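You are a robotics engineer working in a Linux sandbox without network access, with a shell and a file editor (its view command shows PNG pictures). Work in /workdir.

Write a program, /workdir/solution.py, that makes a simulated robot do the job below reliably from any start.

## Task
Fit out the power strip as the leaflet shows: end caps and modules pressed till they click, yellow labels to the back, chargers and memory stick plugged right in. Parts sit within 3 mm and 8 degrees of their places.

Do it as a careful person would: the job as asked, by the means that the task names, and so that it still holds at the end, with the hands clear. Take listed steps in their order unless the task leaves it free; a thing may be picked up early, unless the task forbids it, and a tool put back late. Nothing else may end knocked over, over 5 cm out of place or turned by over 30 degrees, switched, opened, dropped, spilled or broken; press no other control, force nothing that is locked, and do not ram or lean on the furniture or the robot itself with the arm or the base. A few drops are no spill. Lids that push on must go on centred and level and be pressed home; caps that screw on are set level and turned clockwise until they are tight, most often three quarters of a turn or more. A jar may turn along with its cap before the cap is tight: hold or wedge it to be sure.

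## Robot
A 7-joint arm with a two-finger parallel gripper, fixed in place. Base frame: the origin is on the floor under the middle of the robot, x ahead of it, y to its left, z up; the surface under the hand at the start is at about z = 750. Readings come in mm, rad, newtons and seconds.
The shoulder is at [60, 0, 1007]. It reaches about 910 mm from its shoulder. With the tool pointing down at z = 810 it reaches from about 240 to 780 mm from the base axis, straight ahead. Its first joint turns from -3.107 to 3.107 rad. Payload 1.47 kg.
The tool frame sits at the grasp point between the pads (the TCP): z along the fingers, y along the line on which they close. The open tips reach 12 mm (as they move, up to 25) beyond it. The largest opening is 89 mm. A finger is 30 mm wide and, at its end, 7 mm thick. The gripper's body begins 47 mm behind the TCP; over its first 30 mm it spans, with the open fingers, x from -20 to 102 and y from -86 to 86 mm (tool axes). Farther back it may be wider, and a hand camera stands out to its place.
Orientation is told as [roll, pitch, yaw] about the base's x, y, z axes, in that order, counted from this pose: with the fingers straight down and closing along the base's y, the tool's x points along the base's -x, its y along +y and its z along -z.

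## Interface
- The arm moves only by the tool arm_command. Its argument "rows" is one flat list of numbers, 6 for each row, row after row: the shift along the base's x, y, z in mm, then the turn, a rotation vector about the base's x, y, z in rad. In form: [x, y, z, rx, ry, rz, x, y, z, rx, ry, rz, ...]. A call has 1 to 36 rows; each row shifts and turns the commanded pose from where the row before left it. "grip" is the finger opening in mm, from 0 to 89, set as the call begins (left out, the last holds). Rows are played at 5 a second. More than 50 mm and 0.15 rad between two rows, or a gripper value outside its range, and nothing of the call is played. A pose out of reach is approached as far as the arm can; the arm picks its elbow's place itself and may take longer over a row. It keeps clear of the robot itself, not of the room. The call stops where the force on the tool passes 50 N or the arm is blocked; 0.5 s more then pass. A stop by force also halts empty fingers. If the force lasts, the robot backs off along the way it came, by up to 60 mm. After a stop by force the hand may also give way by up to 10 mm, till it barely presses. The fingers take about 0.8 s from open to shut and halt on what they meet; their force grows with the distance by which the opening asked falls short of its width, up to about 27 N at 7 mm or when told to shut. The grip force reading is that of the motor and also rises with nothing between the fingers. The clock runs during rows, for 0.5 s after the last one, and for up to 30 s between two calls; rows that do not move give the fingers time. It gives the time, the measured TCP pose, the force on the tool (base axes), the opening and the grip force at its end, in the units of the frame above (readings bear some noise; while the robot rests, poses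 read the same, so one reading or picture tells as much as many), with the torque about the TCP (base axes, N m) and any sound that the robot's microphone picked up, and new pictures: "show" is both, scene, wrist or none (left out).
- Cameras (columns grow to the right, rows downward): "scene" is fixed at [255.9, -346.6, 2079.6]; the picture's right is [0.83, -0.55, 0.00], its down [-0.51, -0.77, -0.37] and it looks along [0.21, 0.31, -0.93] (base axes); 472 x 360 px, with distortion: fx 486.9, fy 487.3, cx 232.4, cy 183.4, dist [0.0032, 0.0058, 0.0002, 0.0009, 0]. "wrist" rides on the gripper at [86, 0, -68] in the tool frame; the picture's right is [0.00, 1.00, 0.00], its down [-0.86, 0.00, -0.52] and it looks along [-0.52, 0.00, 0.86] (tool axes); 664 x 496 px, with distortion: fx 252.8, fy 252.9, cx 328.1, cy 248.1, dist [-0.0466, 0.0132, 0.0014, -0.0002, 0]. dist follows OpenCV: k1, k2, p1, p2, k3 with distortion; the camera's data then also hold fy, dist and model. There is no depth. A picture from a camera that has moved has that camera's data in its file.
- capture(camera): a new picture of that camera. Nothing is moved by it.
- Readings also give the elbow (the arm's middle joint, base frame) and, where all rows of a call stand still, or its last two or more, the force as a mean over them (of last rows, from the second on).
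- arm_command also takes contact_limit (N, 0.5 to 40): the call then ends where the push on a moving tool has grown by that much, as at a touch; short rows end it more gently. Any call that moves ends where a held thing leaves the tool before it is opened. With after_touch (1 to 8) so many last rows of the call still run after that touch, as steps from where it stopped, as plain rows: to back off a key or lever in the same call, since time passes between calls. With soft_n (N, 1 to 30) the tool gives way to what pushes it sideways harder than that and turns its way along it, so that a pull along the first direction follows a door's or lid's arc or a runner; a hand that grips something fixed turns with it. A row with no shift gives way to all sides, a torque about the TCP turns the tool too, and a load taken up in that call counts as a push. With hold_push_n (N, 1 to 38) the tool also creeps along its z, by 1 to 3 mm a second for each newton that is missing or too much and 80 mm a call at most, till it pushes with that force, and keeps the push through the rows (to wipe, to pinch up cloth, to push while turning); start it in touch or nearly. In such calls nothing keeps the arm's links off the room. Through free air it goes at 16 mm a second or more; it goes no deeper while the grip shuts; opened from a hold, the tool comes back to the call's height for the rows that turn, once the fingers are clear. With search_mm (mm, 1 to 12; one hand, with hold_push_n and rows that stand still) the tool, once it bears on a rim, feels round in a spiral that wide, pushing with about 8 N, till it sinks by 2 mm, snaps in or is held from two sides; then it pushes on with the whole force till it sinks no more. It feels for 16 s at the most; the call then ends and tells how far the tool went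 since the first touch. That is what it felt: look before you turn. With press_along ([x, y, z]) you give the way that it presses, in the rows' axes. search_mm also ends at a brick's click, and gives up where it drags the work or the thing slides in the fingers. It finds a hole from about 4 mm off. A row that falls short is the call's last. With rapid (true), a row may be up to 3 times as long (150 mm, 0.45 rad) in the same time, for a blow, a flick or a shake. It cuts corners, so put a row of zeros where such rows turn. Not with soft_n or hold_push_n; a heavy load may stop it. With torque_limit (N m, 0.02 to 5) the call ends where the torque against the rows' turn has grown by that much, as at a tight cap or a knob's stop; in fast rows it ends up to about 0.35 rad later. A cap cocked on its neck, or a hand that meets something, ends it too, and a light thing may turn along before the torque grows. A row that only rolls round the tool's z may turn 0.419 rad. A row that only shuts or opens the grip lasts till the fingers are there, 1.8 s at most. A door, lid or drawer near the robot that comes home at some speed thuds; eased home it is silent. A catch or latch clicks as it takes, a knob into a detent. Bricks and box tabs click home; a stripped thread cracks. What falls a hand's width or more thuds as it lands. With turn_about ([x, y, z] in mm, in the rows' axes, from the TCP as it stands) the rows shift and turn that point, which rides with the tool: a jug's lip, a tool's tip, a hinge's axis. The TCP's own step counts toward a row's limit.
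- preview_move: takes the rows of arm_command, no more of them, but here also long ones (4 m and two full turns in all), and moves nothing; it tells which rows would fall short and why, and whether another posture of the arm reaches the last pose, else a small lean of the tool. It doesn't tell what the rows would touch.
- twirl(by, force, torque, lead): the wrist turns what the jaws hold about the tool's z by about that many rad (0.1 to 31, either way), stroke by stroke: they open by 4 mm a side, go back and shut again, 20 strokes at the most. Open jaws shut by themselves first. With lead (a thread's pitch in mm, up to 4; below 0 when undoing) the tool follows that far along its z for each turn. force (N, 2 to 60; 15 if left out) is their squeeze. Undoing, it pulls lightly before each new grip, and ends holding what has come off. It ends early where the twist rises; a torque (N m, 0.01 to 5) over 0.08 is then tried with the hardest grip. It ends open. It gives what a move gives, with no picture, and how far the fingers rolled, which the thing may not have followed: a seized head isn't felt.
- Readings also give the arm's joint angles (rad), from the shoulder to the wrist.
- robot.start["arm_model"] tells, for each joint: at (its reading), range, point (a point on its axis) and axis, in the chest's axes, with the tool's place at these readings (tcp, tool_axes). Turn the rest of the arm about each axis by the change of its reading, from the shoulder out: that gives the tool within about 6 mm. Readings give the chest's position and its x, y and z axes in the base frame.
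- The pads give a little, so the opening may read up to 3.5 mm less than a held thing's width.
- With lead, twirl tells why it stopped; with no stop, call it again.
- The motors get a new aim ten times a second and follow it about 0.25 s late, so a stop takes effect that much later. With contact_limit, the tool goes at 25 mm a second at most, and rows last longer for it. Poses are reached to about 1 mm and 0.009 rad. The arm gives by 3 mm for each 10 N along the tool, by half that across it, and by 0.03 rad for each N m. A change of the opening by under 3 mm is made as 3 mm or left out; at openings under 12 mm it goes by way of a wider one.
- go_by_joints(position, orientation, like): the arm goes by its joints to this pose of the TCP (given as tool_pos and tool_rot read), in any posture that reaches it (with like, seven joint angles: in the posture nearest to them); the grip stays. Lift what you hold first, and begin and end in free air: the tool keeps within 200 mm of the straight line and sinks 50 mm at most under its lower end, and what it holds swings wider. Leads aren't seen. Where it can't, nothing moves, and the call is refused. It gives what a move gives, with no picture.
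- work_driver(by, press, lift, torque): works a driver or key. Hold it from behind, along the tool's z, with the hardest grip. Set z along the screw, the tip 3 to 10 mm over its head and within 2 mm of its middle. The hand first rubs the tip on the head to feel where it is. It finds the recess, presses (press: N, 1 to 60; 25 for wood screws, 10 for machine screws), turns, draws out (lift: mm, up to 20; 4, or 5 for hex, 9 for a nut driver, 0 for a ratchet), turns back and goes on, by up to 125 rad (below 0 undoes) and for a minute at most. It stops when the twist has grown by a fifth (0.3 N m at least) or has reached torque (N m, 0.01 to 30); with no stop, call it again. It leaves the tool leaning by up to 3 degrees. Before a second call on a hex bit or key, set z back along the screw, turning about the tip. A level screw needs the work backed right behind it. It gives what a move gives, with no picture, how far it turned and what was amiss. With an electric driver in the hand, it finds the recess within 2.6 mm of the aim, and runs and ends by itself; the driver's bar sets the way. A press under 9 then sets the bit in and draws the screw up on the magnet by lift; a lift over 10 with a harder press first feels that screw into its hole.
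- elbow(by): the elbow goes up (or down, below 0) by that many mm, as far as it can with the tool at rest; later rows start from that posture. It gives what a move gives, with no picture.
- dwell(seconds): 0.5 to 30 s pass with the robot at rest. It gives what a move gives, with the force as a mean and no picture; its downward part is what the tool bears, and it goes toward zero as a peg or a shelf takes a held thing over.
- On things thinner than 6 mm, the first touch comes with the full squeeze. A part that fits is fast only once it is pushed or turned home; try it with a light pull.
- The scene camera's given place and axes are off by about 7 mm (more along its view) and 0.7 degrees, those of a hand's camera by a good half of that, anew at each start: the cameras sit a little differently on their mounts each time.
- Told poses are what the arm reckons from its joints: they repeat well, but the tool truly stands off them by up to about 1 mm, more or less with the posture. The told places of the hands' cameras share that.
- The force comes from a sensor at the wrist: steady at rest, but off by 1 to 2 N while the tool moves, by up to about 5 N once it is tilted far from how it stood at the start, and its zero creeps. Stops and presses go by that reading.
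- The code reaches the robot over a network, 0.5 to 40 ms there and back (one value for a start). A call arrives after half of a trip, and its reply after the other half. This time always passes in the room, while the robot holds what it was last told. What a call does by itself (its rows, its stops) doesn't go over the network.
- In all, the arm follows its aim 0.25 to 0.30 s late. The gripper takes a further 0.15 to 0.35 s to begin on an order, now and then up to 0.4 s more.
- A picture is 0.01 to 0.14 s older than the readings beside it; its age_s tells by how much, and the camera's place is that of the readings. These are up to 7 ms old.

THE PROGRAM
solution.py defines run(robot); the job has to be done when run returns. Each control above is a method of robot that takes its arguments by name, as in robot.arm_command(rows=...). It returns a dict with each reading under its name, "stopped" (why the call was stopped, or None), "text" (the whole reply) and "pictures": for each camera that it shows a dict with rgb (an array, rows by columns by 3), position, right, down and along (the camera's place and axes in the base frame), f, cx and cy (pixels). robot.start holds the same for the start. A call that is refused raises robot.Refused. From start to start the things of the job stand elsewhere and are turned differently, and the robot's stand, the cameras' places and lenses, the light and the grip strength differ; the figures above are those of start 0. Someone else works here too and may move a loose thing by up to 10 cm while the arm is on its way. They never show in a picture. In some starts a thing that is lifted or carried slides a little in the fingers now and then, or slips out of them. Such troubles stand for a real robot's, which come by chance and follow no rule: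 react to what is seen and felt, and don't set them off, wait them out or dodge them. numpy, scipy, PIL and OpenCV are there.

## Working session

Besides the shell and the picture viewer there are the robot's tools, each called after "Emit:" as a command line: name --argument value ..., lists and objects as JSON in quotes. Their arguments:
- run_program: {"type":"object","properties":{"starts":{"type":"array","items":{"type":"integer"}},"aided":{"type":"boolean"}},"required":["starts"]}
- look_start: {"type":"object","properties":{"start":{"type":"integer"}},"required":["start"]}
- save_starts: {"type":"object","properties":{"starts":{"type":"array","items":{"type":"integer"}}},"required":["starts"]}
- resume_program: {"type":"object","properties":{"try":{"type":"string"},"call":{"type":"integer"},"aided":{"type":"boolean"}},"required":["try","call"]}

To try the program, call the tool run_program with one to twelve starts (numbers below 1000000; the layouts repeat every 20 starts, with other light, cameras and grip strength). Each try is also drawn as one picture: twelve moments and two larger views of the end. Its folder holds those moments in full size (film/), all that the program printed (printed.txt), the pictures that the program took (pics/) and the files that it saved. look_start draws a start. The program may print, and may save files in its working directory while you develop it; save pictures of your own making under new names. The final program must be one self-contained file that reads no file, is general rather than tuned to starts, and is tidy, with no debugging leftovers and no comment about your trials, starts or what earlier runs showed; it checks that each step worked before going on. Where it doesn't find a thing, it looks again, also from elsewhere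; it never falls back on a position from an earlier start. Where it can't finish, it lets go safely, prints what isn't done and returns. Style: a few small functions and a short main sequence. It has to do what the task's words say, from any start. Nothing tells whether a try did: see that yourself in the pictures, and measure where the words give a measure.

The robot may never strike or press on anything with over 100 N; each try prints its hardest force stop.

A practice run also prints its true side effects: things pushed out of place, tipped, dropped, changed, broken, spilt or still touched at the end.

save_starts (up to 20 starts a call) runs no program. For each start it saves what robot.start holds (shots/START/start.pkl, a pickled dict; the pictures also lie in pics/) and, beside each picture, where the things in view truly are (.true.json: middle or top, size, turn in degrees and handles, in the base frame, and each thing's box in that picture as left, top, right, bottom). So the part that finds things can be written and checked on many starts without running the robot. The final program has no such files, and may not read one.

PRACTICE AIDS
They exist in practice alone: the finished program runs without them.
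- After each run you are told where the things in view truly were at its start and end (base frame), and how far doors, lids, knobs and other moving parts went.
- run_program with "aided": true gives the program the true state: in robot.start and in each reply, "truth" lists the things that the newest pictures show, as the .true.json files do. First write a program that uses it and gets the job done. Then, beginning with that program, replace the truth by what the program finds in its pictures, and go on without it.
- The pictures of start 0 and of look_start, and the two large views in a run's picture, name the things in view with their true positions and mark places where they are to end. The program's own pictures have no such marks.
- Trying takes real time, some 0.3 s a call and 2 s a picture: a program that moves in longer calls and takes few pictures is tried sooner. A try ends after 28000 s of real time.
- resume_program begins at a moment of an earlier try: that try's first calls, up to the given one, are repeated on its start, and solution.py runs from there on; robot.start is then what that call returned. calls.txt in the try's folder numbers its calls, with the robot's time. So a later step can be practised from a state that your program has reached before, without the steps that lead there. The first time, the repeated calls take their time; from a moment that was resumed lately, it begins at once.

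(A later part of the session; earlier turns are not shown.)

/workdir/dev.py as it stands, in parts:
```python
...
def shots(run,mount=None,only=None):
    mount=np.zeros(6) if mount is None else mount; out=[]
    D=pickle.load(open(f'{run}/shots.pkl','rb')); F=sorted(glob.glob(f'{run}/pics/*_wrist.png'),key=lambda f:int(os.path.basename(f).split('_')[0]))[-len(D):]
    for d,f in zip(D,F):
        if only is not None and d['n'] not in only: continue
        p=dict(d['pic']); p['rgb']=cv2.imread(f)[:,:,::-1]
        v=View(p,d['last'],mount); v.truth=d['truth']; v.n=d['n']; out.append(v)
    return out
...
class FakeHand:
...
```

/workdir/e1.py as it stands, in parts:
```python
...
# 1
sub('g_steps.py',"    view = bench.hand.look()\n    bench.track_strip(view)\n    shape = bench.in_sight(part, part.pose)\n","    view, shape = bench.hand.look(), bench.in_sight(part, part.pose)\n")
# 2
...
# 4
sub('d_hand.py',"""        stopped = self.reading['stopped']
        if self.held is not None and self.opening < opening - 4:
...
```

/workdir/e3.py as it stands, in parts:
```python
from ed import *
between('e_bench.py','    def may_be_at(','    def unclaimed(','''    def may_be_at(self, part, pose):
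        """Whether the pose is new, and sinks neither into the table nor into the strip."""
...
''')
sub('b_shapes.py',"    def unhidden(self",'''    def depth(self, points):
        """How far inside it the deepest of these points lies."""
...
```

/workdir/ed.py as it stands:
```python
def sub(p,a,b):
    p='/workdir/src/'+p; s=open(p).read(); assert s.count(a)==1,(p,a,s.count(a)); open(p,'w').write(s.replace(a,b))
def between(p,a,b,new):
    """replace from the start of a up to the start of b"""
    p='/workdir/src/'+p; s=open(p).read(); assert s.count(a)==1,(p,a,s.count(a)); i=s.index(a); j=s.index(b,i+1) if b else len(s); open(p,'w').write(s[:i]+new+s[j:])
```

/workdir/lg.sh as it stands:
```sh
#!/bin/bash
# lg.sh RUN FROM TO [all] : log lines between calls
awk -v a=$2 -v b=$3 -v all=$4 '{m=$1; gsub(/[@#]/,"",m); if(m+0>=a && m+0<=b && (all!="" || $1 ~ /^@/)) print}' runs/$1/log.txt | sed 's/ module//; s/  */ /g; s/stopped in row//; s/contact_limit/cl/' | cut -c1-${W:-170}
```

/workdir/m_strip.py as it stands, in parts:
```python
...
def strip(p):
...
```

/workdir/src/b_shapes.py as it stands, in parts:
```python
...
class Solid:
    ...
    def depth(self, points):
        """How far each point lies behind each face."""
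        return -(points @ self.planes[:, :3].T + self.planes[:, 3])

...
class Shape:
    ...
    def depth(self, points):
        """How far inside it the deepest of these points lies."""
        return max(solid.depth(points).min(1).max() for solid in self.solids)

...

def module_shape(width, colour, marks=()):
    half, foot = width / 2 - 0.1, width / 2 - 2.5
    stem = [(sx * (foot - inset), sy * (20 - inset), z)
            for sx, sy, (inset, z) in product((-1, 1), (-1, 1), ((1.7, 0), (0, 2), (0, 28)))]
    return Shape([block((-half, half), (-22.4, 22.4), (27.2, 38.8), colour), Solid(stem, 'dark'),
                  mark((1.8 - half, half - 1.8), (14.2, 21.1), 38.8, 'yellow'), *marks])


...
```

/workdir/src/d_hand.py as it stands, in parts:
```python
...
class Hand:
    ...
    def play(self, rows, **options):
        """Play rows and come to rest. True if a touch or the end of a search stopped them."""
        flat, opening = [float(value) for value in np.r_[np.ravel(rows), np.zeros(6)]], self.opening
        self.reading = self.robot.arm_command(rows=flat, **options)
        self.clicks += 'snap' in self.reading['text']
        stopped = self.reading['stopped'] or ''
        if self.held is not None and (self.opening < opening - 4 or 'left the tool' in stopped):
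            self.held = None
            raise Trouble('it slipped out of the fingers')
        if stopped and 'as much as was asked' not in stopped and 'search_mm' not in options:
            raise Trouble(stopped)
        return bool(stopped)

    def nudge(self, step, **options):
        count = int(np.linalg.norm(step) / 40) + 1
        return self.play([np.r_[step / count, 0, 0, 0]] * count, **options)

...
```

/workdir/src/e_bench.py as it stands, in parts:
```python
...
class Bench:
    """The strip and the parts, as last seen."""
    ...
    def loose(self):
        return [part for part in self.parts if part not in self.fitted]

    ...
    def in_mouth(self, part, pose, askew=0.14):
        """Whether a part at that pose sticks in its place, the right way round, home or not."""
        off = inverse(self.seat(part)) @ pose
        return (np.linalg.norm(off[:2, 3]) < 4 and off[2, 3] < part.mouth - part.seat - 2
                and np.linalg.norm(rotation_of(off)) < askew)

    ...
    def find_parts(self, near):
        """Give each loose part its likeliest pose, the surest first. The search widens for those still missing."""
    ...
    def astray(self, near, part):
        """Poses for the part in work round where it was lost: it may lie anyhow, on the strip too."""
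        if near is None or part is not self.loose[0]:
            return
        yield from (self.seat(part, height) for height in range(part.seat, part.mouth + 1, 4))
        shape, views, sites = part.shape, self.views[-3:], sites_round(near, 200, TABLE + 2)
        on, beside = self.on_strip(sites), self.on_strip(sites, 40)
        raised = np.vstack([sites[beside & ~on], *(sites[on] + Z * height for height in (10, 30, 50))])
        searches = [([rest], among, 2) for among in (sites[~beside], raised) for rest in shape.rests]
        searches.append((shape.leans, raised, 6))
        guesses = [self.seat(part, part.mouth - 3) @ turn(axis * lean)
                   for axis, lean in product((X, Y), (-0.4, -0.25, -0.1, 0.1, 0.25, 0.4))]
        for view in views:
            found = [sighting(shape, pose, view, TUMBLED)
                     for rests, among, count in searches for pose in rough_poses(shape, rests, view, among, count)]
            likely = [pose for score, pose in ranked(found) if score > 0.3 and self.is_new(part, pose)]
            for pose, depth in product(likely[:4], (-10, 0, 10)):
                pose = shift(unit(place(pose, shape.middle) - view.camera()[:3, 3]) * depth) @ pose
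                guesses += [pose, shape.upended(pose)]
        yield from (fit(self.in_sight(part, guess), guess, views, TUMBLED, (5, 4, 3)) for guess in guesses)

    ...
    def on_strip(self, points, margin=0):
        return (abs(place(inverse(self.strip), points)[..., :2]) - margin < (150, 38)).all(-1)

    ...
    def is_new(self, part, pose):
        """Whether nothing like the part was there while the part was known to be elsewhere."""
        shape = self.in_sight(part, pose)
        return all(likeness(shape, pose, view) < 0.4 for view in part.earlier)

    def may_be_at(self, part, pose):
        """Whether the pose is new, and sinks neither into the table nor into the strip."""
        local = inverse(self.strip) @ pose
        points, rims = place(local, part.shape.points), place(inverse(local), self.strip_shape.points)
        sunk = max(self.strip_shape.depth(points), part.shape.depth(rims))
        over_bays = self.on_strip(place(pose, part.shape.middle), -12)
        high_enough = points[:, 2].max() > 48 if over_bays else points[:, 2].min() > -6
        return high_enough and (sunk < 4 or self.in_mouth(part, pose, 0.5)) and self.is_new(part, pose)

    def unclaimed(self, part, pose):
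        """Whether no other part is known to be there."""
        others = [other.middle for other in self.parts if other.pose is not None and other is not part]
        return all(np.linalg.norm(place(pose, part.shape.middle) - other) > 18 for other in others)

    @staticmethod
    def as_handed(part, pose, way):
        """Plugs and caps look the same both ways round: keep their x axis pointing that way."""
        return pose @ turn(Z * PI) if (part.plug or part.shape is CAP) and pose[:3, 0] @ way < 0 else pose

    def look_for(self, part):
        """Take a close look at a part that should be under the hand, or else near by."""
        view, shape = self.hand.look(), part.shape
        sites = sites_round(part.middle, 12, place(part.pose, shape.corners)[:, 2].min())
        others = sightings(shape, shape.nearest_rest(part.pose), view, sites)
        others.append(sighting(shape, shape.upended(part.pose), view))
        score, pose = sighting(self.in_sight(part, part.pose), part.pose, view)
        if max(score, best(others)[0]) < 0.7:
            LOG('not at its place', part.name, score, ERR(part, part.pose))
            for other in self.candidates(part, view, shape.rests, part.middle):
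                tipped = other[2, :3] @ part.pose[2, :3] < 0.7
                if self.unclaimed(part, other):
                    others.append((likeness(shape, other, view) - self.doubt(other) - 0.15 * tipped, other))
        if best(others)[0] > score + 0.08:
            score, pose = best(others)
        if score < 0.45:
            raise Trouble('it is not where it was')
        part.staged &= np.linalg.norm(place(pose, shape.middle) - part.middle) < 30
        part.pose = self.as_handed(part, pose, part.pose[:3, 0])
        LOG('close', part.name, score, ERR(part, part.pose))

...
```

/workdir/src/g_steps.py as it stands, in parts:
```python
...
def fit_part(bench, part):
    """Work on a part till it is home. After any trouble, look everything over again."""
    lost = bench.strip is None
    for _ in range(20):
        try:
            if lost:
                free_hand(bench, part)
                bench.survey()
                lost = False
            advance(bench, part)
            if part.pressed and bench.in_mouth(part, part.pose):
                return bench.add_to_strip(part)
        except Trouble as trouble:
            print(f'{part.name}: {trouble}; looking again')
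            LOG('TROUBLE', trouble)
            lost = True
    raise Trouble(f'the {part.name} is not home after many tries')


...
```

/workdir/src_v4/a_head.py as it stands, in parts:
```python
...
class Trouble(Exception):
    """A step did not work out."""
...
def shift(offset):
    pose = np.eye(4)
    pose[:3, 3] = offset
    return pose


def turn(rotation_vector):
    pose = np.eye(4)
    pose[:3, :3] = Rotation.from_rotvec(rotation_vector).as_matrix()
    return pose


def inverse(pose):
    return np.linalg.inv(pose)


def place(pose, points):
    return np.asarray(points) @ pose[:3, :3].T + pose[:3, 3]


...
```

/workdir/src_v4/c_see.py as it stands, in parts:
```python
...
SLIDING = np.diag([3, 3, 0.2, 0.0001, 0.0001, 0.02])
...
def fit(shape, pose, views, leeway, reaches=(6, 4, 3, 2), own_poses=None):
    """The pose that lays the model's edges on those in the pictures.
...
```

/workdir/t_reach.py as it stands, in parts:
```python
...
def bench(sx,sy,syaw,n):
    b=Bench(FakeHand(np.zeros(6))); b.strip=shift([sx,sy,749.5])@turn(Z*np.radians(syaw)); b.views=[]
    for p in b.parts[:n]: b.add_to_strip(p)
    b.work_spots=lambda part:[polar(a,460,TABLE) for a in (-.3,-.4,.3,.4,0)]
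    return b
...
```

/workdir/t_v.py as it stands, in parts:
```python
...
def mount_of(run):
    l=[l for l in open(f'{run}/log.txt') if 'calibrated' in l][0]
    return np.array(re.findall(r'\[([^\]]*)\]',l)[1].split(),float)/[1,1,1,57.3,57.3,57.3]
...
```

```bash
cd /workdir && export OMP_NUM_THREADS=1 OPENBLAS_NUM_THREADS=1 && cat > e4.py <<'E'
from ed import *
between('e_bench.py','    def may_be_at(','    @staticmethod','''    def may_be_at(self, part, pose):
        """Whether the pose is new, and sinks neither into the table nor into the strip."""
        heights = place(inverse(self.strip) @ pose, part.shape.corners)[:, 2]
        over_bays = self.on_strip(place(pose, part.shape.middle), -12)
        high_enough = heights.max() > 48 if over_bays else heights.min() > -6
        fits = self.in_mouth(part, pose, 0.5) or overlap(part.shape, pose, self.strip_shape, self.strip) < 4
        return high_enough and fits and self.is_new(part, pose)

    def unclaimed(self, part, pose):
        """Whether no other loose part is known to be there."""
        return all(overlap(part.shape, pose, other.shape, other.pose) < 5
                   for other in self.loose if other.pose is not None and other is not part)

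''')
sub('b_shapes.py',"def module_shape(",'''def overlap(shape, pose, other, other_pose):
    """How deep a shape sinks into another."""
    local = inverse(other_pose) @ pose
    return max(other.depth(place(local, [shape.middle, *shape.points])),
               shape.depth(place(inverse(local), other.points)))


def module_shape(''')
sub('e_bench.py',"                if self.unclaimed(part, other):\n","                if self.unclaimed(part, other) and overlap(shape, other, self.strip_shape, self.strip) < 4:\n")
between('d_hand.py',"        stopped = self.reading['stopped'] or ''","    def nudge(",'''        stopped = self.reading['stopped'] or ''
        if self.held is not None and (self.opening < opening - 4 or 'left the tool' in stopped):
            self.held = None
            raise Trouble('it slipped out of the fingers')
        touched = 'as much as was asked' in stopped
        if stopped and not (touched or 'left the tool' in stopped or 'search_mm' in options):
            raise Trouble(stopped)
        return touched

''')
sub('d_hand.py','True if a touch or the end of a search stopped them.','True if a touch stopped them.')
E
python e4.py && cat > t_first.py <<'E'
from t_v import *
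import dev
OUT=[]
def LOG(*a): OUT.append(a)
dev.LOG=LOG
runs=sorted(glob.glob('runs/021_*'))+sorted(glob.glob('runs/018_*'))
for run in runs[int(sys.argv[1])::2]:
    l=[l for l in open(f'{run}/log.txt') if 'calibrated' in l][0]; n=int(l.split()[0][1:])
    p=np.array(re.findall(r'\[([^\]]*)\]',l)[0].split(),float)
    V=shots(run,mount_of(run),range(n+1)); TS={}
    for v in V:
        for t in v.truth: TS[t['name'],tuple(t['centre'])]=t
    t=[t for t in TS.values() if 'strip' in t['name']][0]
    s=run[-3:]
    for k in (5,10):
        b=Bench(FakeHand(V[0].mount)); b.strip=fit(b.strip_shape,shift(p)@turn(Z*np.radians(t['yaw'])),V[-5:],SLIDING); b.back=p[0]+150
        b.views=V[:k]; OUT.clear(); t0=time.time(); b.find_parts(None); sc={o[1]:o[2] for o in OUT if o[0]=='found'}
        bad=[];es=[]
        for q in b.parts:
            if q.pose is None: bad.append('no '+q.name); continue
            e=min(np.linalg.norm(q.middle-u['centre']) for u in TS.values() if u['name']==('end cap' if 'cap' in q.name else q.name)); es.append(e)
            if e>8: bad.append(f'{q.name} e{e:.0f} s{sc[q.name]:.2f}')
        s+=f' | {time.time()-t0:.0f}s min {min(sc.values()):.2f} e {np.median(es):.1f} {bad or ""}'
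    print(s,flush=True)
E
(python t_first.py 0 > /tmp/a0 2>&1 &  python t_first.py 1 > /tmp/a1 2>&1; wait); cat /tmp/a0 /tmp/a1
```

```text
Still running in the background as job /tmp/bash_jobs.1000/e9a59508175c (pid 29618).
```

```bash
cat /tmp/a0 /tmp/a1
```

```text
140 | 55s min 0.46 e 2.8 ['black charger e390 s0.46'] | 109s min 0.45 e 2.5 ['black charger e389 s0.45']
142 | 28s min 0.55 e 1.4  | 50s min 0.55 e 1.4 
145 | 16s min 0.61 e 1.7  | 36s min 0.61 e 1.5 
147 | 27s min 0.60 e 1.1  | 53s min 0.60 e 1.0 
150 | 17s min 0.62 e 1.1  | 35s min 0.62 e 1.2 
154 | 17s min 0.65 e 1.2  | 33s min 0.66 e 1.0 
120 | 42s min 0.59 e 1.5  | 84s min 0.59 e 1.8 
122 | 17s min 0.63 e 0.9  | 33s min 0.63 e 0.9 
125 | 32s min 0.56 e 1.7  | 98s min 0.57 e 2.1 
127 | 15s min 0.62 e 1.2  | 30s min 0.62 e 1.2 
130 | 67s min 0.49 e 1.7  | 128s min 0.49 e 2.0 
134 | 19s min 0.59 e 1.3  | 39s min 0.59 e 1.4 
141 | 20s min 0.54 e 1.3  | 43s min 0.55 e 1.2 
143 | 76s min 0.49 e 2.7  | 120s min 0.49 e 2.9 
146 | 27s min 0.57 e 2.5  | 58s min 0.57 e 2.7 
149 | 58s min 0.54 e 1.7  | 93s min 0.54 e 1.9 
151 | 42s min 0.53 e 2.0  | 90s min 0.53 e 2.2 
156 | 25s min 0.60 e 1.3 ['no black charger'] | 51s min 0.60 e 1.1 ['no black charger']
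121 | 14s min 0.62 e 1.3  | 30s min 0.61 e 1.1 
123 | 15s min 0.60 e 2.1  | 29s min 0.60 e 2.1 
126 | 22s min 0.56 e 1.5  | 48s min 0.58 e 1.4 
129 | 47s min 0.50 e 2.1  | 101s min 0.50 e 2.4 
131 | 19s min 0.61 e 0.9  | 39s min 0.61 e 0.8 
```

```bash
cd /workdir && export OMP_NUM_THREADS=1 OPENBLAS_NUM_THREADS=1 && cat > e5.py <<'E'
from ed import *
sub('e_bench.py','''        """Poses for the part in work round where it was lost: it may lie anyhow, on the strip too."""
        if near is None or part is not self.loose[0]:
''','''        """Poses for a part that was in the hand, round where it was lost: it may lie anyhow, on the strip too."""
        if not part.earlier:
''')
sub('g_steps.py',"    lost = bench.strip is None\n","    lost = any(other.pose is None for other in bench.loose)\n")
E
python e5.py && python build.py && awk 'length>116' src/[a-y]_*.py | grep -v "LOG(" ; pkill -f t_first
```

```text
1380 lines
```

Emit:
run_program --starts '[161,164,168,172,173,175,177,178,179,160,176,171]' --aided true

```text
start 161: the program ran to its end; ended at 579 s after 377 calls; force stops 0; side effects: none; picture: runs/022_start161/film.png
truly, at the start (base frame, mm): power strip middle [620.0, 60.0, 771.0], turned -90.0 degrees; end cap middle [585.0, -225.0, 776.0], turned -84.0 degrees; end cap middle [604.0, -308.0, 776.0], turned -67.0 degrees; switch module middle [685.0, 365.0, 773.0], turned -86.0 degrees; white socket module middle [685.0, 287.0, 773.0], turned -96.0 degrees; orange socket module middle [685.0, 443.0, 773.0], turned -81.0 degrees; usb module middle [600.0, 335.0, 773.0], turned -93.0 degrees; network module middle [600.0, 445.0, 773.0], turned -85.0 degrees; video module middle [526.0, 155.0, 760.0], turned 17.0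 degrees; blank module middle [600.0, 390.0, 773.0], turned -88.0 degrees; white charger middle [682.0, -259.0, 791.0], turned -77.0 degrees; black charger middle [667.0, -191.0, 791.0], turned -77.0 degrees; memory stick middle [699.0, -329.0, 791.0], turned -77.0 degrees; parts tray middle [658.0, -265.0, 763.0], turned -77.0 degrees; spray head middle [866.0, -186.0, 884.0], turned -71.0 degrees; spray trigger middle [876.0, -215.0, 960.0], turned to -0.0 degrees (shut 0.0, open 19.0)
truly, at the end (base frame, mm): power strip middle [620.0, 60.0, 771.0], turned -90.0 degrees; end cap middle [620.0, 191.0, 781.0], turned -90.0 degrees; end cap middle [620.0, -71.0, 781.0], turned -90.0 degrees; switch module middle [620.0, 152.0, 784.0], turned -90.0 degrees; white socket module middle [620.0, 106.0, 784.0], turned -90.0 degrees; orange socket module middle [620.0, 61.0, 784.0], turned -90.0 degrees; usb module middle [620.0, 26.0, 783.0], turned -90.0 degrees; network module middle [620.0, 3.0, 785.0], turned -90.0 degrees; video module middle [620.0, -21.0, 784.0], turned -90.0 degrees; blank module middle [620.0, -44.0, 784.0], turned -90.0 degrees; white charger middle [620.0, 107.0, 819.0], turned -90.0 degrees; black charger middle [620.0, 61.0, 819.0], turned -90.0 degrees; memory stick middle [620.0, 26.0, 818.0], turned -91.0 degrees; spray head middle [866.0, -186.0, 884.0], turned -71.0 degrees; leaflet middle [902.0, 150.0, 883.0], turned -88.0 degrees; spray trigger middle [876.0, -215.0, 960.0], turned to -0.0 degrees (shut 0.0, open 19.0)
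truly, parts that move: spray trigger turns from 0 (shut) to 19 (open) degrees: -0 at the start, -0 to -0 on the way, -0 at the end; spray nozzle turns from 0 (shut) to 90 (open) degrees: 0 at the start, 0 to 0 on the way, 0 at the end
The strip is fitted out.

start 164: the program ran to its end; ended at 709 s after 430 calls; force stops 0; side effects: none; picture: runs/022_start164/film.png
truly, at the start (base frame, mm): power strip middle [545.0, -51.0, 771.0], turned -74.0 degrees; end cap middle [497.0, -318.0, 776.0], turned -106.0 degrees; end cap middle [483.0, -402.0, 776.0], turned -89.0 degrees; switch module middle [585.0, 265.0, 773.0], turned -86.0 degrees; white socket module middle [585.0, 187.0, 773.0], turned -96.0 degrees; orange socket module middle [585.0, 343.0, 773.0], turned -81.0 degrees; usb module middle [500.0, 235.0, 773.0], turned -93.0 degrees; network module middle [500.0, 345.0, 773.0], turned -85.0 degrees; video module middle [425.0, 159.0, 760.0], turned 27.0 degrees; blank module middle [500.0, 290.0, 773.0], turned -88.0 degrees; white charger middle [574.0, -386.0, 791.0], turned -99.0 degrees; black charger middle [585.0, -317.0, 791.0], turned -99.0 degrees; memory stick middle [562.0, -458.0, 791.0], turned -99.0 degrees; parts tray middle [565.0, 265.0, 755.0], turned -90.0 degrees
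truly, at the end (base frame, mm): power strip middle [545.0, -51.0, 771.0], turned -74.0 degrees; end cap middle [582.0, -177.0, 781.0], turned -74.0 degrees; end cap middle [508.0, 75.0, 781.0], turned -74.0 degrees; switch module middle [519.0, 38.0, 784.0], turned -74.0 degrees; white socket module middle [532.0, -6.0, 784.0], turned -74.0 degrees; orange socket module middle [545.0, -50.0, 784.0], turned -74.0 degrees; usb module middle [555.0, -83.0, 783.0], turned -73.0 degrees; network module middle [561.0, -106.0, 784.0], turned -74.0 degrees; video module middle [568.0, -128.0, 784.0], turned -74.0 degrees; blank module middle [575.0, -151.0, 785.0], turned -74.0 degrees; white charger middle [532.0, -7.0, 820.0], turned -74.0 degrees; black charger middle [545.0, -51.0, 819.0], turned -74.0 degrees; memory stick middle [555.0, -83.0, 818.0], turned -74.0 degrees; spray head middle [766.0, -286.0, 884.0], turned -71.0 degrees; spray trigger middle [776.0, -315.0, 960.0], turned to -0.0 degrees (shut 0.0, open 19.0); leaflet middle [797.0, 66.0, 883.0], turned -93.0 degrees
truly, parts that move: spray trigger turns from 0 (shut) to 19 (open) degrees: -0 at the start, -0 to -0 on the way, -0 at the end; spray nozzle turns from 0 (shut) to 90 (open) degrees: 0 at the start, 0 to 0 on the way, 0 at the end
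video module: the fingers met something beside it; looking again
video module: it slipped out of the fingers; looking again
The strip is fitted out.

start 168: the program ran to its end; ended at 628 s after 381 calls; force stops 0; side effects: none; picture: runs/022_start168/film.png
truly, at the start (base frame, mm): power strip middle [584.0, 39.0, 771.0], turned 47.0 degrees; end cap middle [524.0, -211.0, 776.0], turned -97.0 degrees; end cap middle [524.0, -296.0, 776.0], turned -80.0 degrees; switch module middle [635.0, 365.0, 773.0], turned -86.0 degrees; white socket module middle [635.0, 287.0, 773.0], turned -96.0 degrees; orange socket module middle [635.0, 443.0, 773.0], turned -81.0 degrees; usb module middle [550.0, 335.0, 773.0], turned -93.0 degrees; network module middle [550.0, 445.0, 773.0], turned -85.0 degrees; video module middle [446.0, 255.0, 760.0], turned 161.0 degrees; blank module middle [550.0, 390.0, 773.0], turned -88.0 degrees; white charger middle [611.0, -266.0, 791.0], turned -90.0 degrees; black charger middle [611.0, -196.0, 791.0], turned -90.0 degrees; memory stick middle [611.0, -338.0, 791.0], turned -90.0 degrees; parts tray middle [586.0, -266.0, 763.0], turned -90.0 degrees; spray head middle [816.0, -186.0, 884.0], turned -71.0 degrees; spray bottle middle [814.0, -181.0, 850.0], turned -71.0 degrees
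truly, at the end (base frame, mm): power strip middle [584.0, 39.0, 771.0], turned 47.0 degrees; end cap middle [673.0, 135.0, 781.0], turned 47.0 degrees; end cap middle [495.0, -57.0, 781.0], turned 47.0 degrees; switch module middle [521.0, -29.0, 784.0], turned 47.0 degrees; white socket module middle [552.0, 5.0, 784.0], turned 47.0 degrees; orange socket module middle [584.0, 38.0, 784.0], turned 47.0 degrees; usb module middle [607.0, 64.0, 783.0], turned 47.0 degrees; network module middle [623.0, 81.0, 784.0], turned 47.0 degrees; video module middle [639.0, 98.0, 784.0], turned 47.0 degrees; blank module middle [655.0, 115.0, 784.0], turned 47.0 degrees; white charger middle [553.0, 5.0, 819.0], turned 47.0 degrees; black charger middle [584.0, 38.0, 819.0], turned 47.0 degrees; memory stick middle [607.0, 63.0, 818.0], turned 47.0 degrees; leaflet middle [855.0, 110.0, 883.0], turned -86.0 degrees; spray head middle [816.0, -186.0, 884.0], turned -71.0 degrees; spray bottle middle [814.0, -181.0, 850.0], turned -71.0 degrees
The strip is fitted out.

start 172: the program ran to its end; ended at 635 s after 385 calls; force stops 0; side effects: none; picture: runs/022_start172/film.png
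truly, at the start (base frame, mm): power strip middle [546.0, 53.0, 771.0], turned -109.0 degrees; end cap middle [502.0, -218.0, 776.0], turned -94.0 degrees; end cap middle [506.0, -303.0, 776.0], turned -77.0 degrees; switch module middle [576.0, 352.0, 773.0], turned -85.0 degrees; white socket module middle [577.0, 274.0, 773.0], turned -95.0 degrees; orange socket module middle [575.0, 430.0, 773.0], turned -80.0 degrees; usb module middle [491.0, 321.0, 773.0], turned -92.0 degrees; network module middle [490.0, 431.0, 773.0], turned -84.0 degrees; video module middle [493.0, 284.0, 764.0], turned 89.0 degrees; blank module middle [490.0, 376.0, 773.0], turned -87.0 degrees; white charger middle [592.0, -268.0, 791.0], turned -87.0 degrees; black charger middle [588.0, -198.0, 791.0], turned -87.0 degrees; memory stick middle [596.0, -340.0, 791.0], turned -87.0 degrees; spray head middle [766.0, -186.0, 884.0], turned -71.0 degrees; parts tray middle [567.0, -269.0, 763.0], turned -87.0 degrees; spray trigger middle [776.0, -215.0, 960.0], turned to -0.0 degrees (shut 0.0, open 19.0)
truly, at the end (base frame, mm): power strip middle [546.0, 53.0, 771.0], turned -109.0 degrees; end cap middle [504.0, -71.0, 781.0], turned -109.0 degrees; end cap middle [588.0, 177.0, 781.0], turned -109.0 degrees; switch module middle [575.0, 140.0, 784.0], turned -109.0 degrees; white socket module middle [561.0, 97.0, 784.0], turned -109.0 degrees; orange socket module middle [546.0, 54.0, 784.0], turned -109.0 degrees; usb module middle [535.0, 21.0, 783.0], turned -109.0 degrees; network module middle [527.0, -1.0, 785.0], turned -109.0 degrees; video module middle [520.0, -23.0, 785.0], turned -109.0 degrees; blank module middle [513.0, -45.0, 785.0], turned -109.0 degrees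; white charger middle [561.0, 97.0, 819.0], turned -109.0 degrees; black charger middle [546.0, 54.0, 820.0], turned -109.0 degrees; memory stick middle [535.0, 21.0, 818.0], turned -109.0 degrees; spray head middle [766.0, -186.0, 884.0], turned -71.0 degrees; spray trigger middle [776.0, -215.0, 960.0], turned to -0.0 degrees (shut 0.0, open 19.0); leaflet middle [803.0, 161.0, 883.0], turned -87.0 degrees
truly, parts that move: spray trigger turns from 0 (shut) to 19 (open) degrees: -0 at the start, -0 to -0 on the way, -0 at the end; spray nozzle turns from 0 (shut) to 90 (open) degrees: 0 at the start, 0 to 0 on the way, 0 at the end
left end cap: the fingers missed it; looking again
The strip is fitted out.

start 173: the program ran to its end; ended at 660 s after 404 calls; force stops 0; side effects: none; picture: runs/022_start173/film.png
truly, at the start (base frame, mm): power strip middle [570.0, 10.0, 771.0], turned -90.0 degrees; end cap middle [508.0, -278.0, 776.0], turned -85.0 degrees; end cap middle [526.0, -361.0, 776.0], turned -68.0 degrees; switch module middle [635.0, 315.0, 773.0], turned -86.0 degrees; white socket module middle [635.0, 237.0, 773.0], turned -96.0 degrees; orange socket module middle [635.0, 393.0, 773.0], turned -81.0 degrees; usb module middle [550.0, 285.0, 773.0], turned -93.0 degrees; network module middle [550.0, 395.0, 773.0], turned -85.0 degrees; video module middle [550.0, 232.0, 773.0], turned -98.0 degrees; blank module middle [550.0, 340.0, 773.0], turned -88.0 degrees; white charger middle [605.0, -313.0, 791.0], turned -78.0 degrees; black charger middle [589.0, -245.0, 791.0], turned -78.0 degrees; memory stick middle [620.0, -383.0, 791.0], turned -78.0 degrees; parts tray middle [615.0, 315.0, 755.0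], turned -90.0 degrees
truly, at the end (base frame, mm): power strip middle [570.0, 10.0, 771.0], turned -90.0 degrees; end cap middle [570.0, -121.0, 781.0], turned -90.0 degrees; end cap middle [570.0, 141.0, 781.0], turned -90.0 degrees; switch module middle [570.0, 102.0, 784.0], turned -90.0 degrees; white socket module middle [570.0, 57.0, 784.0], turned -90.0 degrees; orange socket module middle [570.0, 11.0, 784.0], turned -90.0 degrees; usb module middle [570.0, -24.0, 783.0], turned -90.0 degrees; network module middle [570.0, -47.0, 784.0], turned -90.0 degrees; video module middle [570.0, -70.0, 784.0], turned -90.0 degrees; blank module middle [570.0, -94.0, 784.0], turned -90.0 degrees; white charger middle [570.0, 56.0, 819.0], turned -90.0 degrees; black charger middle [570.0, 10.0, 819.0], turned -90.0 degrees; memory stick middle [570.0, -24.0, 818.0], turned -90.0 degrees; spray head middle [816.0, -236.0, 884.0], turned -71.0 degrees; spray trigger middle [826.0, -265.0, 960.0], turned to -0.0 degrees (shut 0.0, open 19.0); leaflet middle [881.0, 62.0, 883.0], turned -93.0 degrees
truly, parts that move: spray trigger turns from 0 (shut) to 19 (open) degrees: -0 at the start, -0 to -0 on the way, -0 at the end; spray nozzle turns from 0 (shut) to 90 (open) degrees: 0 at the start, 0 to 0 on the way, 0 at the end
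left end cap: it slipped out of the fingers; looking again
white socket module: it slipped out of the fingers; looking again
The strip is fitted out.

start 175: the program ran to its end; ended at 579 s after 369 calls; force stops 0; side effects: none; picture: runs/022_start175/film.png
truly, at the start (base frame, mm): power strip middle [533.0, 16.0, 771.0], turned -112.0 degrees; end cap middle [497.0, -284.0, 776.0], turned -84.0 degrees; end cap middle [516.0, -367.0, 776.0], turned -67.0 degrees; switch module middle [585.0, 315.0, 773.0], turned -86.0 degrees; white socket module middle [585.0, 237.0, 773.0], turned -96.0 degrees; orange socket module middle [585.0, 393.0, 773.0], turned -81.0 degrees; usb module middle [500.0, 285.0, 773.0], turned -93.0 degrees; network module middle [500.0, 395.0, 773.0], turned -85.0 degrees; video module middle [404.0, 260.0, 760.0], turned 44.0 degrees; blank module middle [500.0, 340.0, 773.0], turned -88.0 degrees; white charger middle [594.0, -318.0, 791.0], turned -77.0 degrees; black charger middle [579.0, -250.0, 791.0], turned -77.0 degrees; memory stick middle [610.0, -388.0, 791.0], turned -77.0 degrees; spray head middle [766.0, -236.0, 884.0], turned -71.0 degrees; parts tray middle [565.0, 315.0, 755.0], turned -90.0 degrees
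truly, at the end (base frame, mm): power strip middle [532.0, 16.0, 771.0], turned -112.0 degrees; end cap middle [581.0, 138.0, 781.0], turned -112.0 degrees; end cap middle [483.0, -105.0, 781.0], turned -112.0 degrees; switch module middle [567.0, 102.0, 784.0], turned -112.0 degrees; white socket module middle [550.0, 59.0, 784.0], turned -112.0 degrees; orange socket module middle [532.0, 17.0, 784.0], turned -112.0 degrees; usb module middle [520.0, -15.0, 784.0], turned -112.0 degrees; network module middle [511.0, -37.0, 784.0], turned -112.0 degrees; video module middle [502.0, -59.0, 784.0], turned -112.0 degrees; blank module middle [493.0, -80.0, 784.0], turned -112.0 degrees; white charger middle [550.0, 59.0, 819.0], turned -112.0 degrees; black charger middle [532.0, 17.0, 819.0], turned -112.0 degrees; memory stick middle [520.0, -15.0, 818.0], turned -110.0 degrees; spray head middle [766.0, -236.0, 884.0], turned -71.0 degrees; leaflet middle [819.0, 87.0, 883.0], turned -95.0 degrees; spray bottle middle [764.0, -231.0, 850.0], turned -71.0 degrees
truly, parts that move: spray trigger turns from 0 (shut) to 19 (open) degrees: -0 at the start, -0 to -0 on the way, -0 at the end
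The strip is fitted out.

start 177: the program ran to its end; ended at 567 s after 365 calls; force stops 0; side effects: none; picture: runs/022_start177/film.png
truly, at the start (base frame, mm): power strip middle [520.0, 60.0, 771.0], turned -90.0 degrees; end cap middle [479.0, -230.0, 776.0], turned -86.0 degrees; end cap middle [495.0, -313.0, 776.0], turned -69.0 degrees; switch module middle [585.0, 365.0, 773.0], turned -86.0 degrees; white socket module middle [585.0, 287.0, 773.0], turned -96.0 degrees; orange socket module middle [585.0, 443.0, 773.0], turned -81.0 degrees; usb module middle [500.0, 335.0, 773.0], turned -93.0 degrees; network module middle [500.0, 445.0, 773.0], turned -85.0 degrees; video module middle [389.0, 301.0, 760.0], turned 154.0 degrees; blank module middle [500.0, 390.0, 773.0], turned -88.0 degrees; white charger middle [575.0, -267.0, 791.0], turned -79.0 degrees; black charger middle [561.0, -198.0, 791.0], turned -79.0 degrees; memory stick middle [588.0, -338.0, 791.0], turned -79.0 degrees; parts tray middle [565.0, 365.0, 755.0], turned -90.0 degrees; leaflet middle [814.0, 109.0, 883.0], turned -92.0 degrees
truly, at the end (base frame, mm): power strip middle [518.0, 60.0, 771.0], turned -91.0 degrees; end cap middle [516.0, -71.0, 780.0], turned -90.0 degrees; end cap middle [520.0, 191.0, 781.0], turned -91.0 degrees; switch module middle [519.0, 152.0, 784.0], turned -91.0 degrees; white socket module middle [519.0, 106.0, 784.0], turned -91.0 degrees; orange socket module middle [518.0, 61.0, 784.0], turned -91.0 degrees; usb module middle [518.0, 26.0, 783.0], turned -91.0 degrees; network module middle [518.0, 3.0, 784.0], turned -91.0 degrees; video module middle [517.0, -21.0, 784.0], turned -91.0 degrees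; blank module middle [517.0, -44.0, 783.0], turned -91.0 degrees; white charger middle [519.0, 106.0, 819.0], turned -91.0 degrees; black charger middle [518.0, 60.0, 819.0], turned -91.0 degrees; memory stick middle [518.0, 26.0, 818.0], turned -91.0 degrees; spray head middle [766.0, -186.0, 884.0], turned -71.0 degrees; leaflet middle [814.0, 109.0, 883.0], turned -92.0 degrees; spray trigger middle [776.0, -215.0, 960.0], turned to -0.0 degrees (shut 0.0, open 19.0)
truly, parts that move: spray trigger turns from 0 (shut) to 19 (open) degrees: -0 at the start, -0 to -0 on the way, -0 at the end; spray nozzle turns from 0 (shut) to 90 (open) degrees: 0 at the start, 0 to 0 on the way, 0 at the end
The strip is fitted out.

start 178: the program ran to its end; ended at 1040 s after 651 calls; force stops 0; side effects: none; picture: runs/022_start178/film.png
truly, at the start (base frame, mm): power strip middle [520.0, 60.0, 771.0], turned -90.0 degrees; end cap middle [463.0, -228.0, 776.0], turned -101.0 degrees; end cap middle [458.0, -313.0, 776.0], turned -84.0 degrees; switch module middle [578.0, 385.0, 773.0], turned -85.0 degrees; white socket module middle [580.0, 307.0, 773.0], turned -95.0 degrees; orange socket module middle [576.0, 463.0, 773.0], turned -80.0 degrees; usb module middle [494.0, 353.0, 773.0], turned -92.0 degrees; network module middle [491.0, 463.0, 773.0], turned -84.0 degrees; video module middle [495.0, 300.0, 773.0], turned -97.0 degrees; blank module middle [492.0, 408.0, 773.0], turned -87.0 degrees; white charger middle [546.0, -288.0, 791.0], turned -94.0 degrees; black charger middle [551.0, -218.0, 791.0], turned -94.0 degrees; memory stick middle [542.0, -360.0, 791.0], turned -94.0 degrees; parts tray middle [558.0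, 385.0, 755.0], turned -89.0 degrees
truly, at the end (base frame, mm): power strip middle [520.0, 60.0, 771.0], turned -90.0 degrees; end cap middle [520.0, 191.0, 781.0], turned -90.0 degrees; end cap middle [520.0, -71.0, 781.0], turned -90.0 degrees; switch module middle [520.0, 152.0, 784.0], turned -90.0 degrees; white socket module middle [520.0, 107.0, 784.0], turned -90.0 degrees; orange socket module middle [520.0, 61.0, 784.0], turned -90.0 degrees; usb module middle [520.0, 26.0, 784.0], turned -90.0 degrees; network module middle [520.0, 3.0, 784.0], turned -90.0 degrees; video module middle [520.0, -20.0, 784.0], turned -90.0 degrees; blank module middle [520.0, -44.0, 783.0], turned -90.0 degrees; white charger middle [520.0, 106.0, 819.0], turned -90.0 degrees; black charger middle [397.0, 184.0, 760.0], turned -61.0 degrees; memory stick middle [542.0, -360.0, 791.0], turned -94.0 degrees; parts tray middle [558.0, 385.0, 755.0], turned -89.0 degrees; leaflet middle [780.0, 120.0, 883.0], turned -90.0 degrees
truly, parts that move: spray trigger turns from 0 (shut) to 19 (open) degrees: -0 at the start, -0 to -0 on the way, -0 at the end; spray nozzle turns from 0 (shut) to 90 (open) degrees: 0 at the start, 0 to 0 on the way, 0 at the end
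blank module: it slipped out of the fingers; looking again
black charger: it slipped out of the fingers; looking again
Stopped: the black charger is not home after many tries. Not done: black charger, memory stick

start 179: the program ran to its end; ended at 637 s after 386 calls; force stops 0; side effects: none; picture: runs/022_start179/film.png
truly, at the start (base frame, mm): power strip middle [520.0, 60.0, 771.0], turned -90.0 degrees; end cap middle [513.0, -228.0, 776.0], turned -108.0 degrees; end cap middle [497.0, -312.0, 776.0], turned -91.0 degrees; switch module middle [585.0, 365.0, 773.0], turned -86.0 degrees; white socket module middle [585.0, 287.0, 773.0], turned -96.0 degrees; orange socket module middle [585.0, 443.0, 773.0], turned -81.0 degrees; usb module middle [500.0, 335.0, 773.0], turned -93.0 degrees; network module middle [500.0, 445.0, 773.0], turned -85.0 degrees; video module middle [428.0, 305.0, 760.0], turned -52.0 degrees; blank module middle [500.0, 390.0, 773.0], turned -88.0 degrees; white charger middle [588.0, -298.0, 791.0], turned -101.0 degrees; black charger middle [601.0, -229.0, 791.0], turned -101.0 degrees; memory stick middle [575.0, -369.0, 791.0], turned -101.0 degrees
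truly, at the end (base frame, mm): power strip middle [520.0, 60.0, 771.0], turned -90.0 degrees; end cap middle [520.0, -71.0, 781.0], turned -90.0 degrees; end cap middle [520.0, 191.0, 781.0], turned -90.0 degrees; switch module middle [520.0, 152.0, 784.0], turned -90.0 degrees; white socket module middle [520.0, 107.0, 784.0], turned -90.0 degrees; orange socket module middle [520.0, 61.0, 784.0], turned -90.0 degrees; usb module middle [520.0, 26.0, 783.0], turned -89.0 degrees; network module middle [520.0, 3.0, 784.0], turned -90.0 degrees; video module middle [520.0, -21.0, 784.0], turned -90.0 degrees; blank module middle [520.0, -44.0, 784.0], turned -90.0 degrees; white charger middle [520.0, 106.0, 819.0], turned -90.0 degrees; black charger middle [520.0, 61.0, 819.0], turned -90.0 degrees; memory stick middle [520.0, 26.0, 818.0], turned -90.0 degrees; spray head middle [766.0, -186.0, 884.0], turned -71.0 degrees; leaflet middle [811.0, 114.0, 883.0], turned -96.0 degrees; spray bottle middle [764.0, -181.0, 850.0], turned -71.0 degrees
video module: the fingers met something beside it; looking again
The strip is fitted out.

start 160: the program ran to its end; ended at 569 s after 366 calls; force stops 0; side effects: none; picture: runs/022_start160/film.png
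truly, at the start (base frame, mm): power strip middle [586.0, 2.0, 771.0], turned -81.0 degrees; end cap middle [566.0, -240.0, 776.0], turned -97.0 degrees; end cap middle [566.0, -325.0, 776.0], turned -80.0 degrees; switch module middle [619.0, 327.0, 773.0], turned -80.0 degrees; white socket module middle [627.0, 249.0, 773.0], turned -90.0 degrees; orange socket module middle [610.0, 404.0, 773.0], turned -75.0 degrees; usb module middle [538.0, 288.0, 773.0], turned -87.0 degrees; network module middle [526.0, 397.0, 773.0], turned -79.0 degrees; video module middle [562.0, 229.0, 764.0], turned -104.0 degrees; blank module middle [532.0, 343.0, 773.0], turned -82.0 degrees; white charger middle [653.0, -295.0, 791.0], turned -90.0 degrees; black charger middle [653.0, -225.0, 791.0], turned -90.0 degrees; memory stick middle [653.0, -367.0, 791.0], turned -90.0 degrees; parts tray middle [628.0, -295.0, 763.0], turned -90.0 degrees; spray head middle [816.0, -236.0, 884.0], turned -71.0 degrees
truly, at the end (base frame, mm): power strip middle [586.0, 2.0, 771.0], turned -80.0 degrees; end cap middle [608.0, -127.0, 781.0], turned -80.0 degrees; end cap middle [564.0, 131.0, 781.0], turned -81.0 degrees; switch module middle [571.0, 93.0, 784.0], turned -81.0 degrees; white socket module middle [578.0, 48.0, 784.0], turned -80.0 degrees; orange socket module middle [586.0, 3.0, 784.0], turned -81.0 degrees; usb module middle [592.0, -31.0, 783.0], turned -80.0 degrees; network module middle [596.0, -54.0, 784.0], turned -81.0 degrees; video module middle [600.0, -77.0, 784.0], turned -80.0 degrees; blank module middle [603.0, -100.0, 783.0], turned -81.0 degrees; white charger middle [578.0, 48.0, 819.0], turned -80.0 degrees; black charger middle [586.0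, 2.0, 819.0], turned -81.0 degrees; memory stick middle [592.0, -31.0, 818.0], turned -80.0 degrees; spray head middle [816.0, -236.0, 884.0], turned -71.0 degrees; leaflet middle [861.0, 98.0, 883.0], turned -83.0 degrees; parts tray middle [628.0, -295.0, 763.0], turned -90.0 degrees
The strip is fitted out.

start 176: the program ran to its end; ended at 634 s after 388 calls; force stops 0; side effects: none; picture: runs/022_start176/film.png
truly, at the start (base frame, mm): power strip middle [620.0, -40.0, 771.0], turned -90.0 degrees; end cap middle [599.0, -330.0, 776.0], turned -104.0 degrees; end cap middle [588.0, -414.0, 776.0], turned -87.0 degrees; switch module middle [685.0, 265.0, 773.0], turned -86.0 degrees; white socket module middle [685.0, 187.0, 773.0], turned -96.0 degrees; orange socket module middle [685.0, 343.0, 773.0], turned -81.0 degrees; usb module middle [600.0, 235.0, 773.0], turned -93.0 degrees; network module middle [600.0, 345.0, 773.0], turned -85.0 degrees; video module middle [535.0, 78.0, 760.0], turned 5.0 degrees; blank module middle [600.0, 290.0, 773.0], turned -88.0 degrees; white charger middle [678.0, -396.0, 791.0], turned -97.0 degrees; black charger middle [687.0, -326.0, 791.0], turned -97.0 degrees; memory stick middle [669.0, -467.0, 791.0], turned -97.0 degrees
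truly, at the end (base frame, mm): power strip middle [620.0, -40.0, 771.0], turned -90.0 degrees; end cap middle [620.0, 91.0, 781.0], turned -90.0 degrees; end cap middle [620.0, -171.0, 781.0], turned -90.0 degrees; switch module middle [620.0, 52.0, 784.0], turned -90.0 degrees; white socket module middle [620.0, 7.0, 784.0], turned -90.0 degrees; orange socket module middle [620.0, -39.0, 784.0], turned -90.0 degrees; usb module middle [620.0, -74.0, 783.0], turned -90.0 degrees; network module middle [620.0, -97.0, 784.0], turned -90.0 degrees; video module middle [620.0, -120.0, 784.0], turned -90.0 degrees; blank module middle [620.0, -144.0, 783.0], turned -90.0 degrees; white charger middle [620.0, 6.0, 819.0], turned -90.0 degrees; black charger middle [620.0, -40.0, 819.0], turned -90.0 degrees; memory stick middle [620.0, -74.0, 818.0], turned -90.0 degrees; spray head middle [866.0, -286.0, 884.0], turned -71.0 degrees; leaflet middle [911.0, 43.0, 883.0], turned -84.0 degrees; spray bottle middle [864.0, -281.0, 850.0], turned -71.0 degrees
truly, parts that move: spray trigger turns from 0 (shut) to 19 (open) degrees: -0 at the start, -0 to -0 on the way, -0 at the end
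The strip is fitted out.

start 171: the program ran to its end; ended at 690 s after 412 calls; force stops 0; side effects: none; picture: runs/022_start171/film.png
truly, at the start (base frame, mm): power strip middle [547.0, 0.0, 771.0], turned 101.0 degrees; end cap middle [511.0, -244.0, 776.0], turned -101.0 degrees; end cap middle [505.0, -329.0, 776.0], turned -84.0 degrees; switch module middle [585.0, 315.0, 773.0], turned -86.0 degrees; white socket module middle [585.0, 237.0, 773.0], turned -96.0 degrees; orange socket module middle [585.0, 393.0, 773.0], turned -81.0 degrees; usb module middle [500.0, 285.0, 773.0], turned -93.0 degrees; network module middle [500.0, 395.0, 773.0], turned -85.0 degrees; video module middle [421.0, 242.0, 760.0], turned -174.0 degrees; blank module middle [500.0, 340.0, 773.0], turned -88.0 degrees; white charger middle [594.0, -306.0, 791.0], turned -94.0 degrees; black charger middle [599.0, -236.0, 791.0], turned -94.0 degrees; memory stick middle [589.0, -377.0, 791.0], turned -94.0 degrees; leaflet middle [799.0, 73.0, 883.0], turned -89.0 degrees; spray head middle [766.0, -236.0, 884.0], turned -71.0 degrees; spray trigger middle [776.0, -265.0, 960.0], turned to -0.0 degrees (shut 0.0, open 19.0)
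truly, at the end (base frame, mm): power strip middle [547.0, 0.0, 771.0], turned 101.0 degrees; end cap middle [571.0, -129.0, 781.0], turned 101.0 degrees; end cap middle [523.0, 129.0, 781.0], turned 101.0 degrees; switch module middle [564.0, -91.0, 784.0], turned 101.0 degrees; white socket module middle [555.0, -46.0, 784.0], turned 101.0 degrees; orange socket module middle [547.0, -1.0, 784.0], turned 100.0 degrees; usb module middle [541.0, 33.0, 783.0], turned 101.0 degrees; network module middle [536.0, 56.0, 785.0], turned 101.0 degrees; video module middle [532.0, 79.0, 784.0], turned 101.0 degrees; blank module middle [528.0, 102.0, 784.0], turned 101.0 degrees; white charger middle [555.0, -46.0, 819.0], turned 101.0 degrees; black charger middle [547.0, -1.0, 820.0], turned 100.0 degrees; memory stick middle [541.0, 33.0, 818.0], turned 102.0 degrees; leaflet middle [799.0, 73.0, 883.0], turned -89.0 degrees; spray head middle [766.0, -236.0, 884.0], turned -71.0 degrees; parts tray middle [565.0, 315.0, 755.0], turned -90.0 degrees
truly, parts that move: spray trigger turns from 0 (shut) to 19 (open) degrees: -0 at the start, -0 to -0 on the way, -0 at the end; spray nozzle turns from 0 (shut) to 90 (open) degrees: 0 at the start, 0 to 0 on the way, 0 at the end
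video module: the arm fell short of a pose; looking again
The strip is fitted out.
```

```bash
cd /workdir; W=180 ./lg.sh 022_start178 300 460 | grep -E "black|TROUBLE" | head -40
```

```text
@306 close black charger 0.73 at [ 550.5 -218.4 789.7] yaw -94 tilt 0 ERR [-0.5 -0.4 -1.3] dyaw -0.3 ttilt 0
@306 grasp black charger seat w 20 tcp [ 0.2 -0. 80.6] z [-0. 0. -1.] x [ 1. -0. -0.]
@312 TROUBLE it slipped out of the fingers
@331 found black charger 0.67 at [383.7 12.8 759.4] yaw -25 tilt 89 ERR [ 0.7 0.8 -0.6] dyaw 66.6 ttilt 90
@333 close black charger 0.74 at [380.6 11.9 756. ] yaw -23 tilt 89 ERR [-2.4 -0.1 -4. ] dyaw 68.7 ttilt 90
@333 grasp black charger [423.63 198.65 759.9 ] w 36 tcp [-0. 21.74 34.8 ] z [ 0. -1. -0.] x [-0. 0. -1.]
@341 held black charger 0.58 at [393.2 181.7 796.2] yaw -71 tilt 90 ERR [-2.8 -1.3 -2.8] dyaw -10.0 ttilt 91 moved [ 0.06 0.14 -1.56] [ 0.03 -0.06 -0.01]
@349 close black charger 0.71 at [394.3 181.7 756.3] yaw 119 tilt 90 ERR [-2.7 -2.3 -3.7] dyaw -179.7 ttilt 90
@349 grasp black charger [423.63 198.65 759.9 ] w 36 tcp [-0. 21.74 34.8 ] z [ 0. -1. -0.] x [-0. 0. -1.]
@357 held black charger 0.66 at [393.8 182.3 796.5] yaw -61 tilt 89 ERR [-2.2 -1.7 -2.5] dyaw -0.1 ttilt 90 moved [ 0.43 -0.12 -0.48] [-0. -1.01 -0.06]
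@366 close black charger 0.74 at [393.2 182. 756.1] yaw 95 tilt 90 ERR [-2.8 -2. -3.9] dyaw 155.6 ttilt 90
@366 grasp black charger [423.63 198.65 759.9 ] w 36 tcp [-0. 21.74 34.8 ] z [ 0. -1. -0.] x [-0. 0. -1.]
@374 held black charger 0.66 at [392.7 181.3 796. ] yaw 104 tilt 91 ERR [-3.3 -1.7 -2. ] dyaw 165.2 ttilt 90 moved [-0.58 -0.03 -1.79] [-0.03 0.66 -0.06]
@383 close black charger 0.72 at [395.7 182.5 756.3] yaw 107 tilt 90 ERR [-2.3 -1.5 -3.7] dyaw 168.1 ttilt 90
@383 grasp black charger [423.63 198.65 759.9 ] w 36 tcp [-0. 21.74 34.8 ] z [ 0. -1. -0.] x [-0. 0. -1.]
@391 held black charger 0.61 at [393.8 182.9 797. ] yaw 116 tilt 90 ERR [-1.2 -1.1 -2. ] dyaw 177.9 ttilt 90 moved [ 0.62 0.11 -1.75] [-0.01 -0.34 0.04]
@399 close black charger 0.73 at [393.1 181.8 756.2] yaw 113 tilt 90 ERR [-1.9 -1.2 -3.8] dyaw 174.8 ttilt 90
@399 grasp black charger [423.63 198.65 759.9 ] w 36 tcp [-0. 21.74 34.8 ] z [ 0. -1. -0.] x [-0. 0. -1.]
@407 held black charger 0.63 at [393.5 182. 796.4] yaw -60 tilt 89 ERR [-1.5 -1. -2.6] dyaw 1.2 ttilt 90 moved [ 0.73 0.01 -1.56] [-0.02 -0.81 -0.01]
@416 close black charger 0.74 at [393.4 181.8 756.2] yaw 41 tilt 90 ERR [-2.6 -2.2 -3.8] dyaw 102.3 ttilt 90
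@416 grasp black charger [423.63 198.65 759.9 ] w 36 tcp [-0. 21.74 34.8 ] z [ 0. -1. -0.] x [-0. 0. -1.]
@424 held black charger 0.69 at [394.2 182.1 796.7] yaw -53 tilt 89 ERR [-1.8 -0.9 -2.3] dyaw 8.2 ttilt 90 moved [ 0.56 0.01 -0.82] [ 0. -0.85 -0.09]
@433 not at its place black charger 0.69 at [393.4 182.5 757.9] yaw -164 tilt 90 ERR [-2.6 -1.5 -2.1] dyaw -103.4 ttilt 90
@433 close black charger 0.69 at [393.2 182. 756.2] yaw 160 tilt 90 ERR [-2.8 -2. -3.8] dyaw -139.4 ttilt 90
@433 grasp black charger [423.63 198.65 759.9 ] w 36 tcp [-0. 21.74 34.8 ] z [ 0. -1. -0.] x [-0. 0. -1.]
@441 held black charger 0.7 at [393. 182.2 796.2] yaw 126 tilt 91 ERR [-3. -1.8 -1.8] dyaw -172.5 ttilt 90 moved [-0.21 0.1 -1.91] [-0.02 0.54 -0.04]
@450 close black charger 0.73 at [393.6 182.2 756.3] yaw -85 tilt 90 ERR [-2.4 -1.8 -3.7] dyaw -23.3 ttilt 90
@450 grasp black charger [423.63 198.65 759.9 ] w 36 tcp [-0. 21.74 34.8 ] z [ 0. -1. -0.] x [-0. 0. -1.]
@458 held black charger 0.64 at [394.4 182.6 795.6] yaw -53 tilt 89 ERR [-2.6 -1.4 -2.4] dyaw 8.4 ttilt 90 moved [ 0.4 0.11 -0.66] [ 0. -0.59 -0.04]
```

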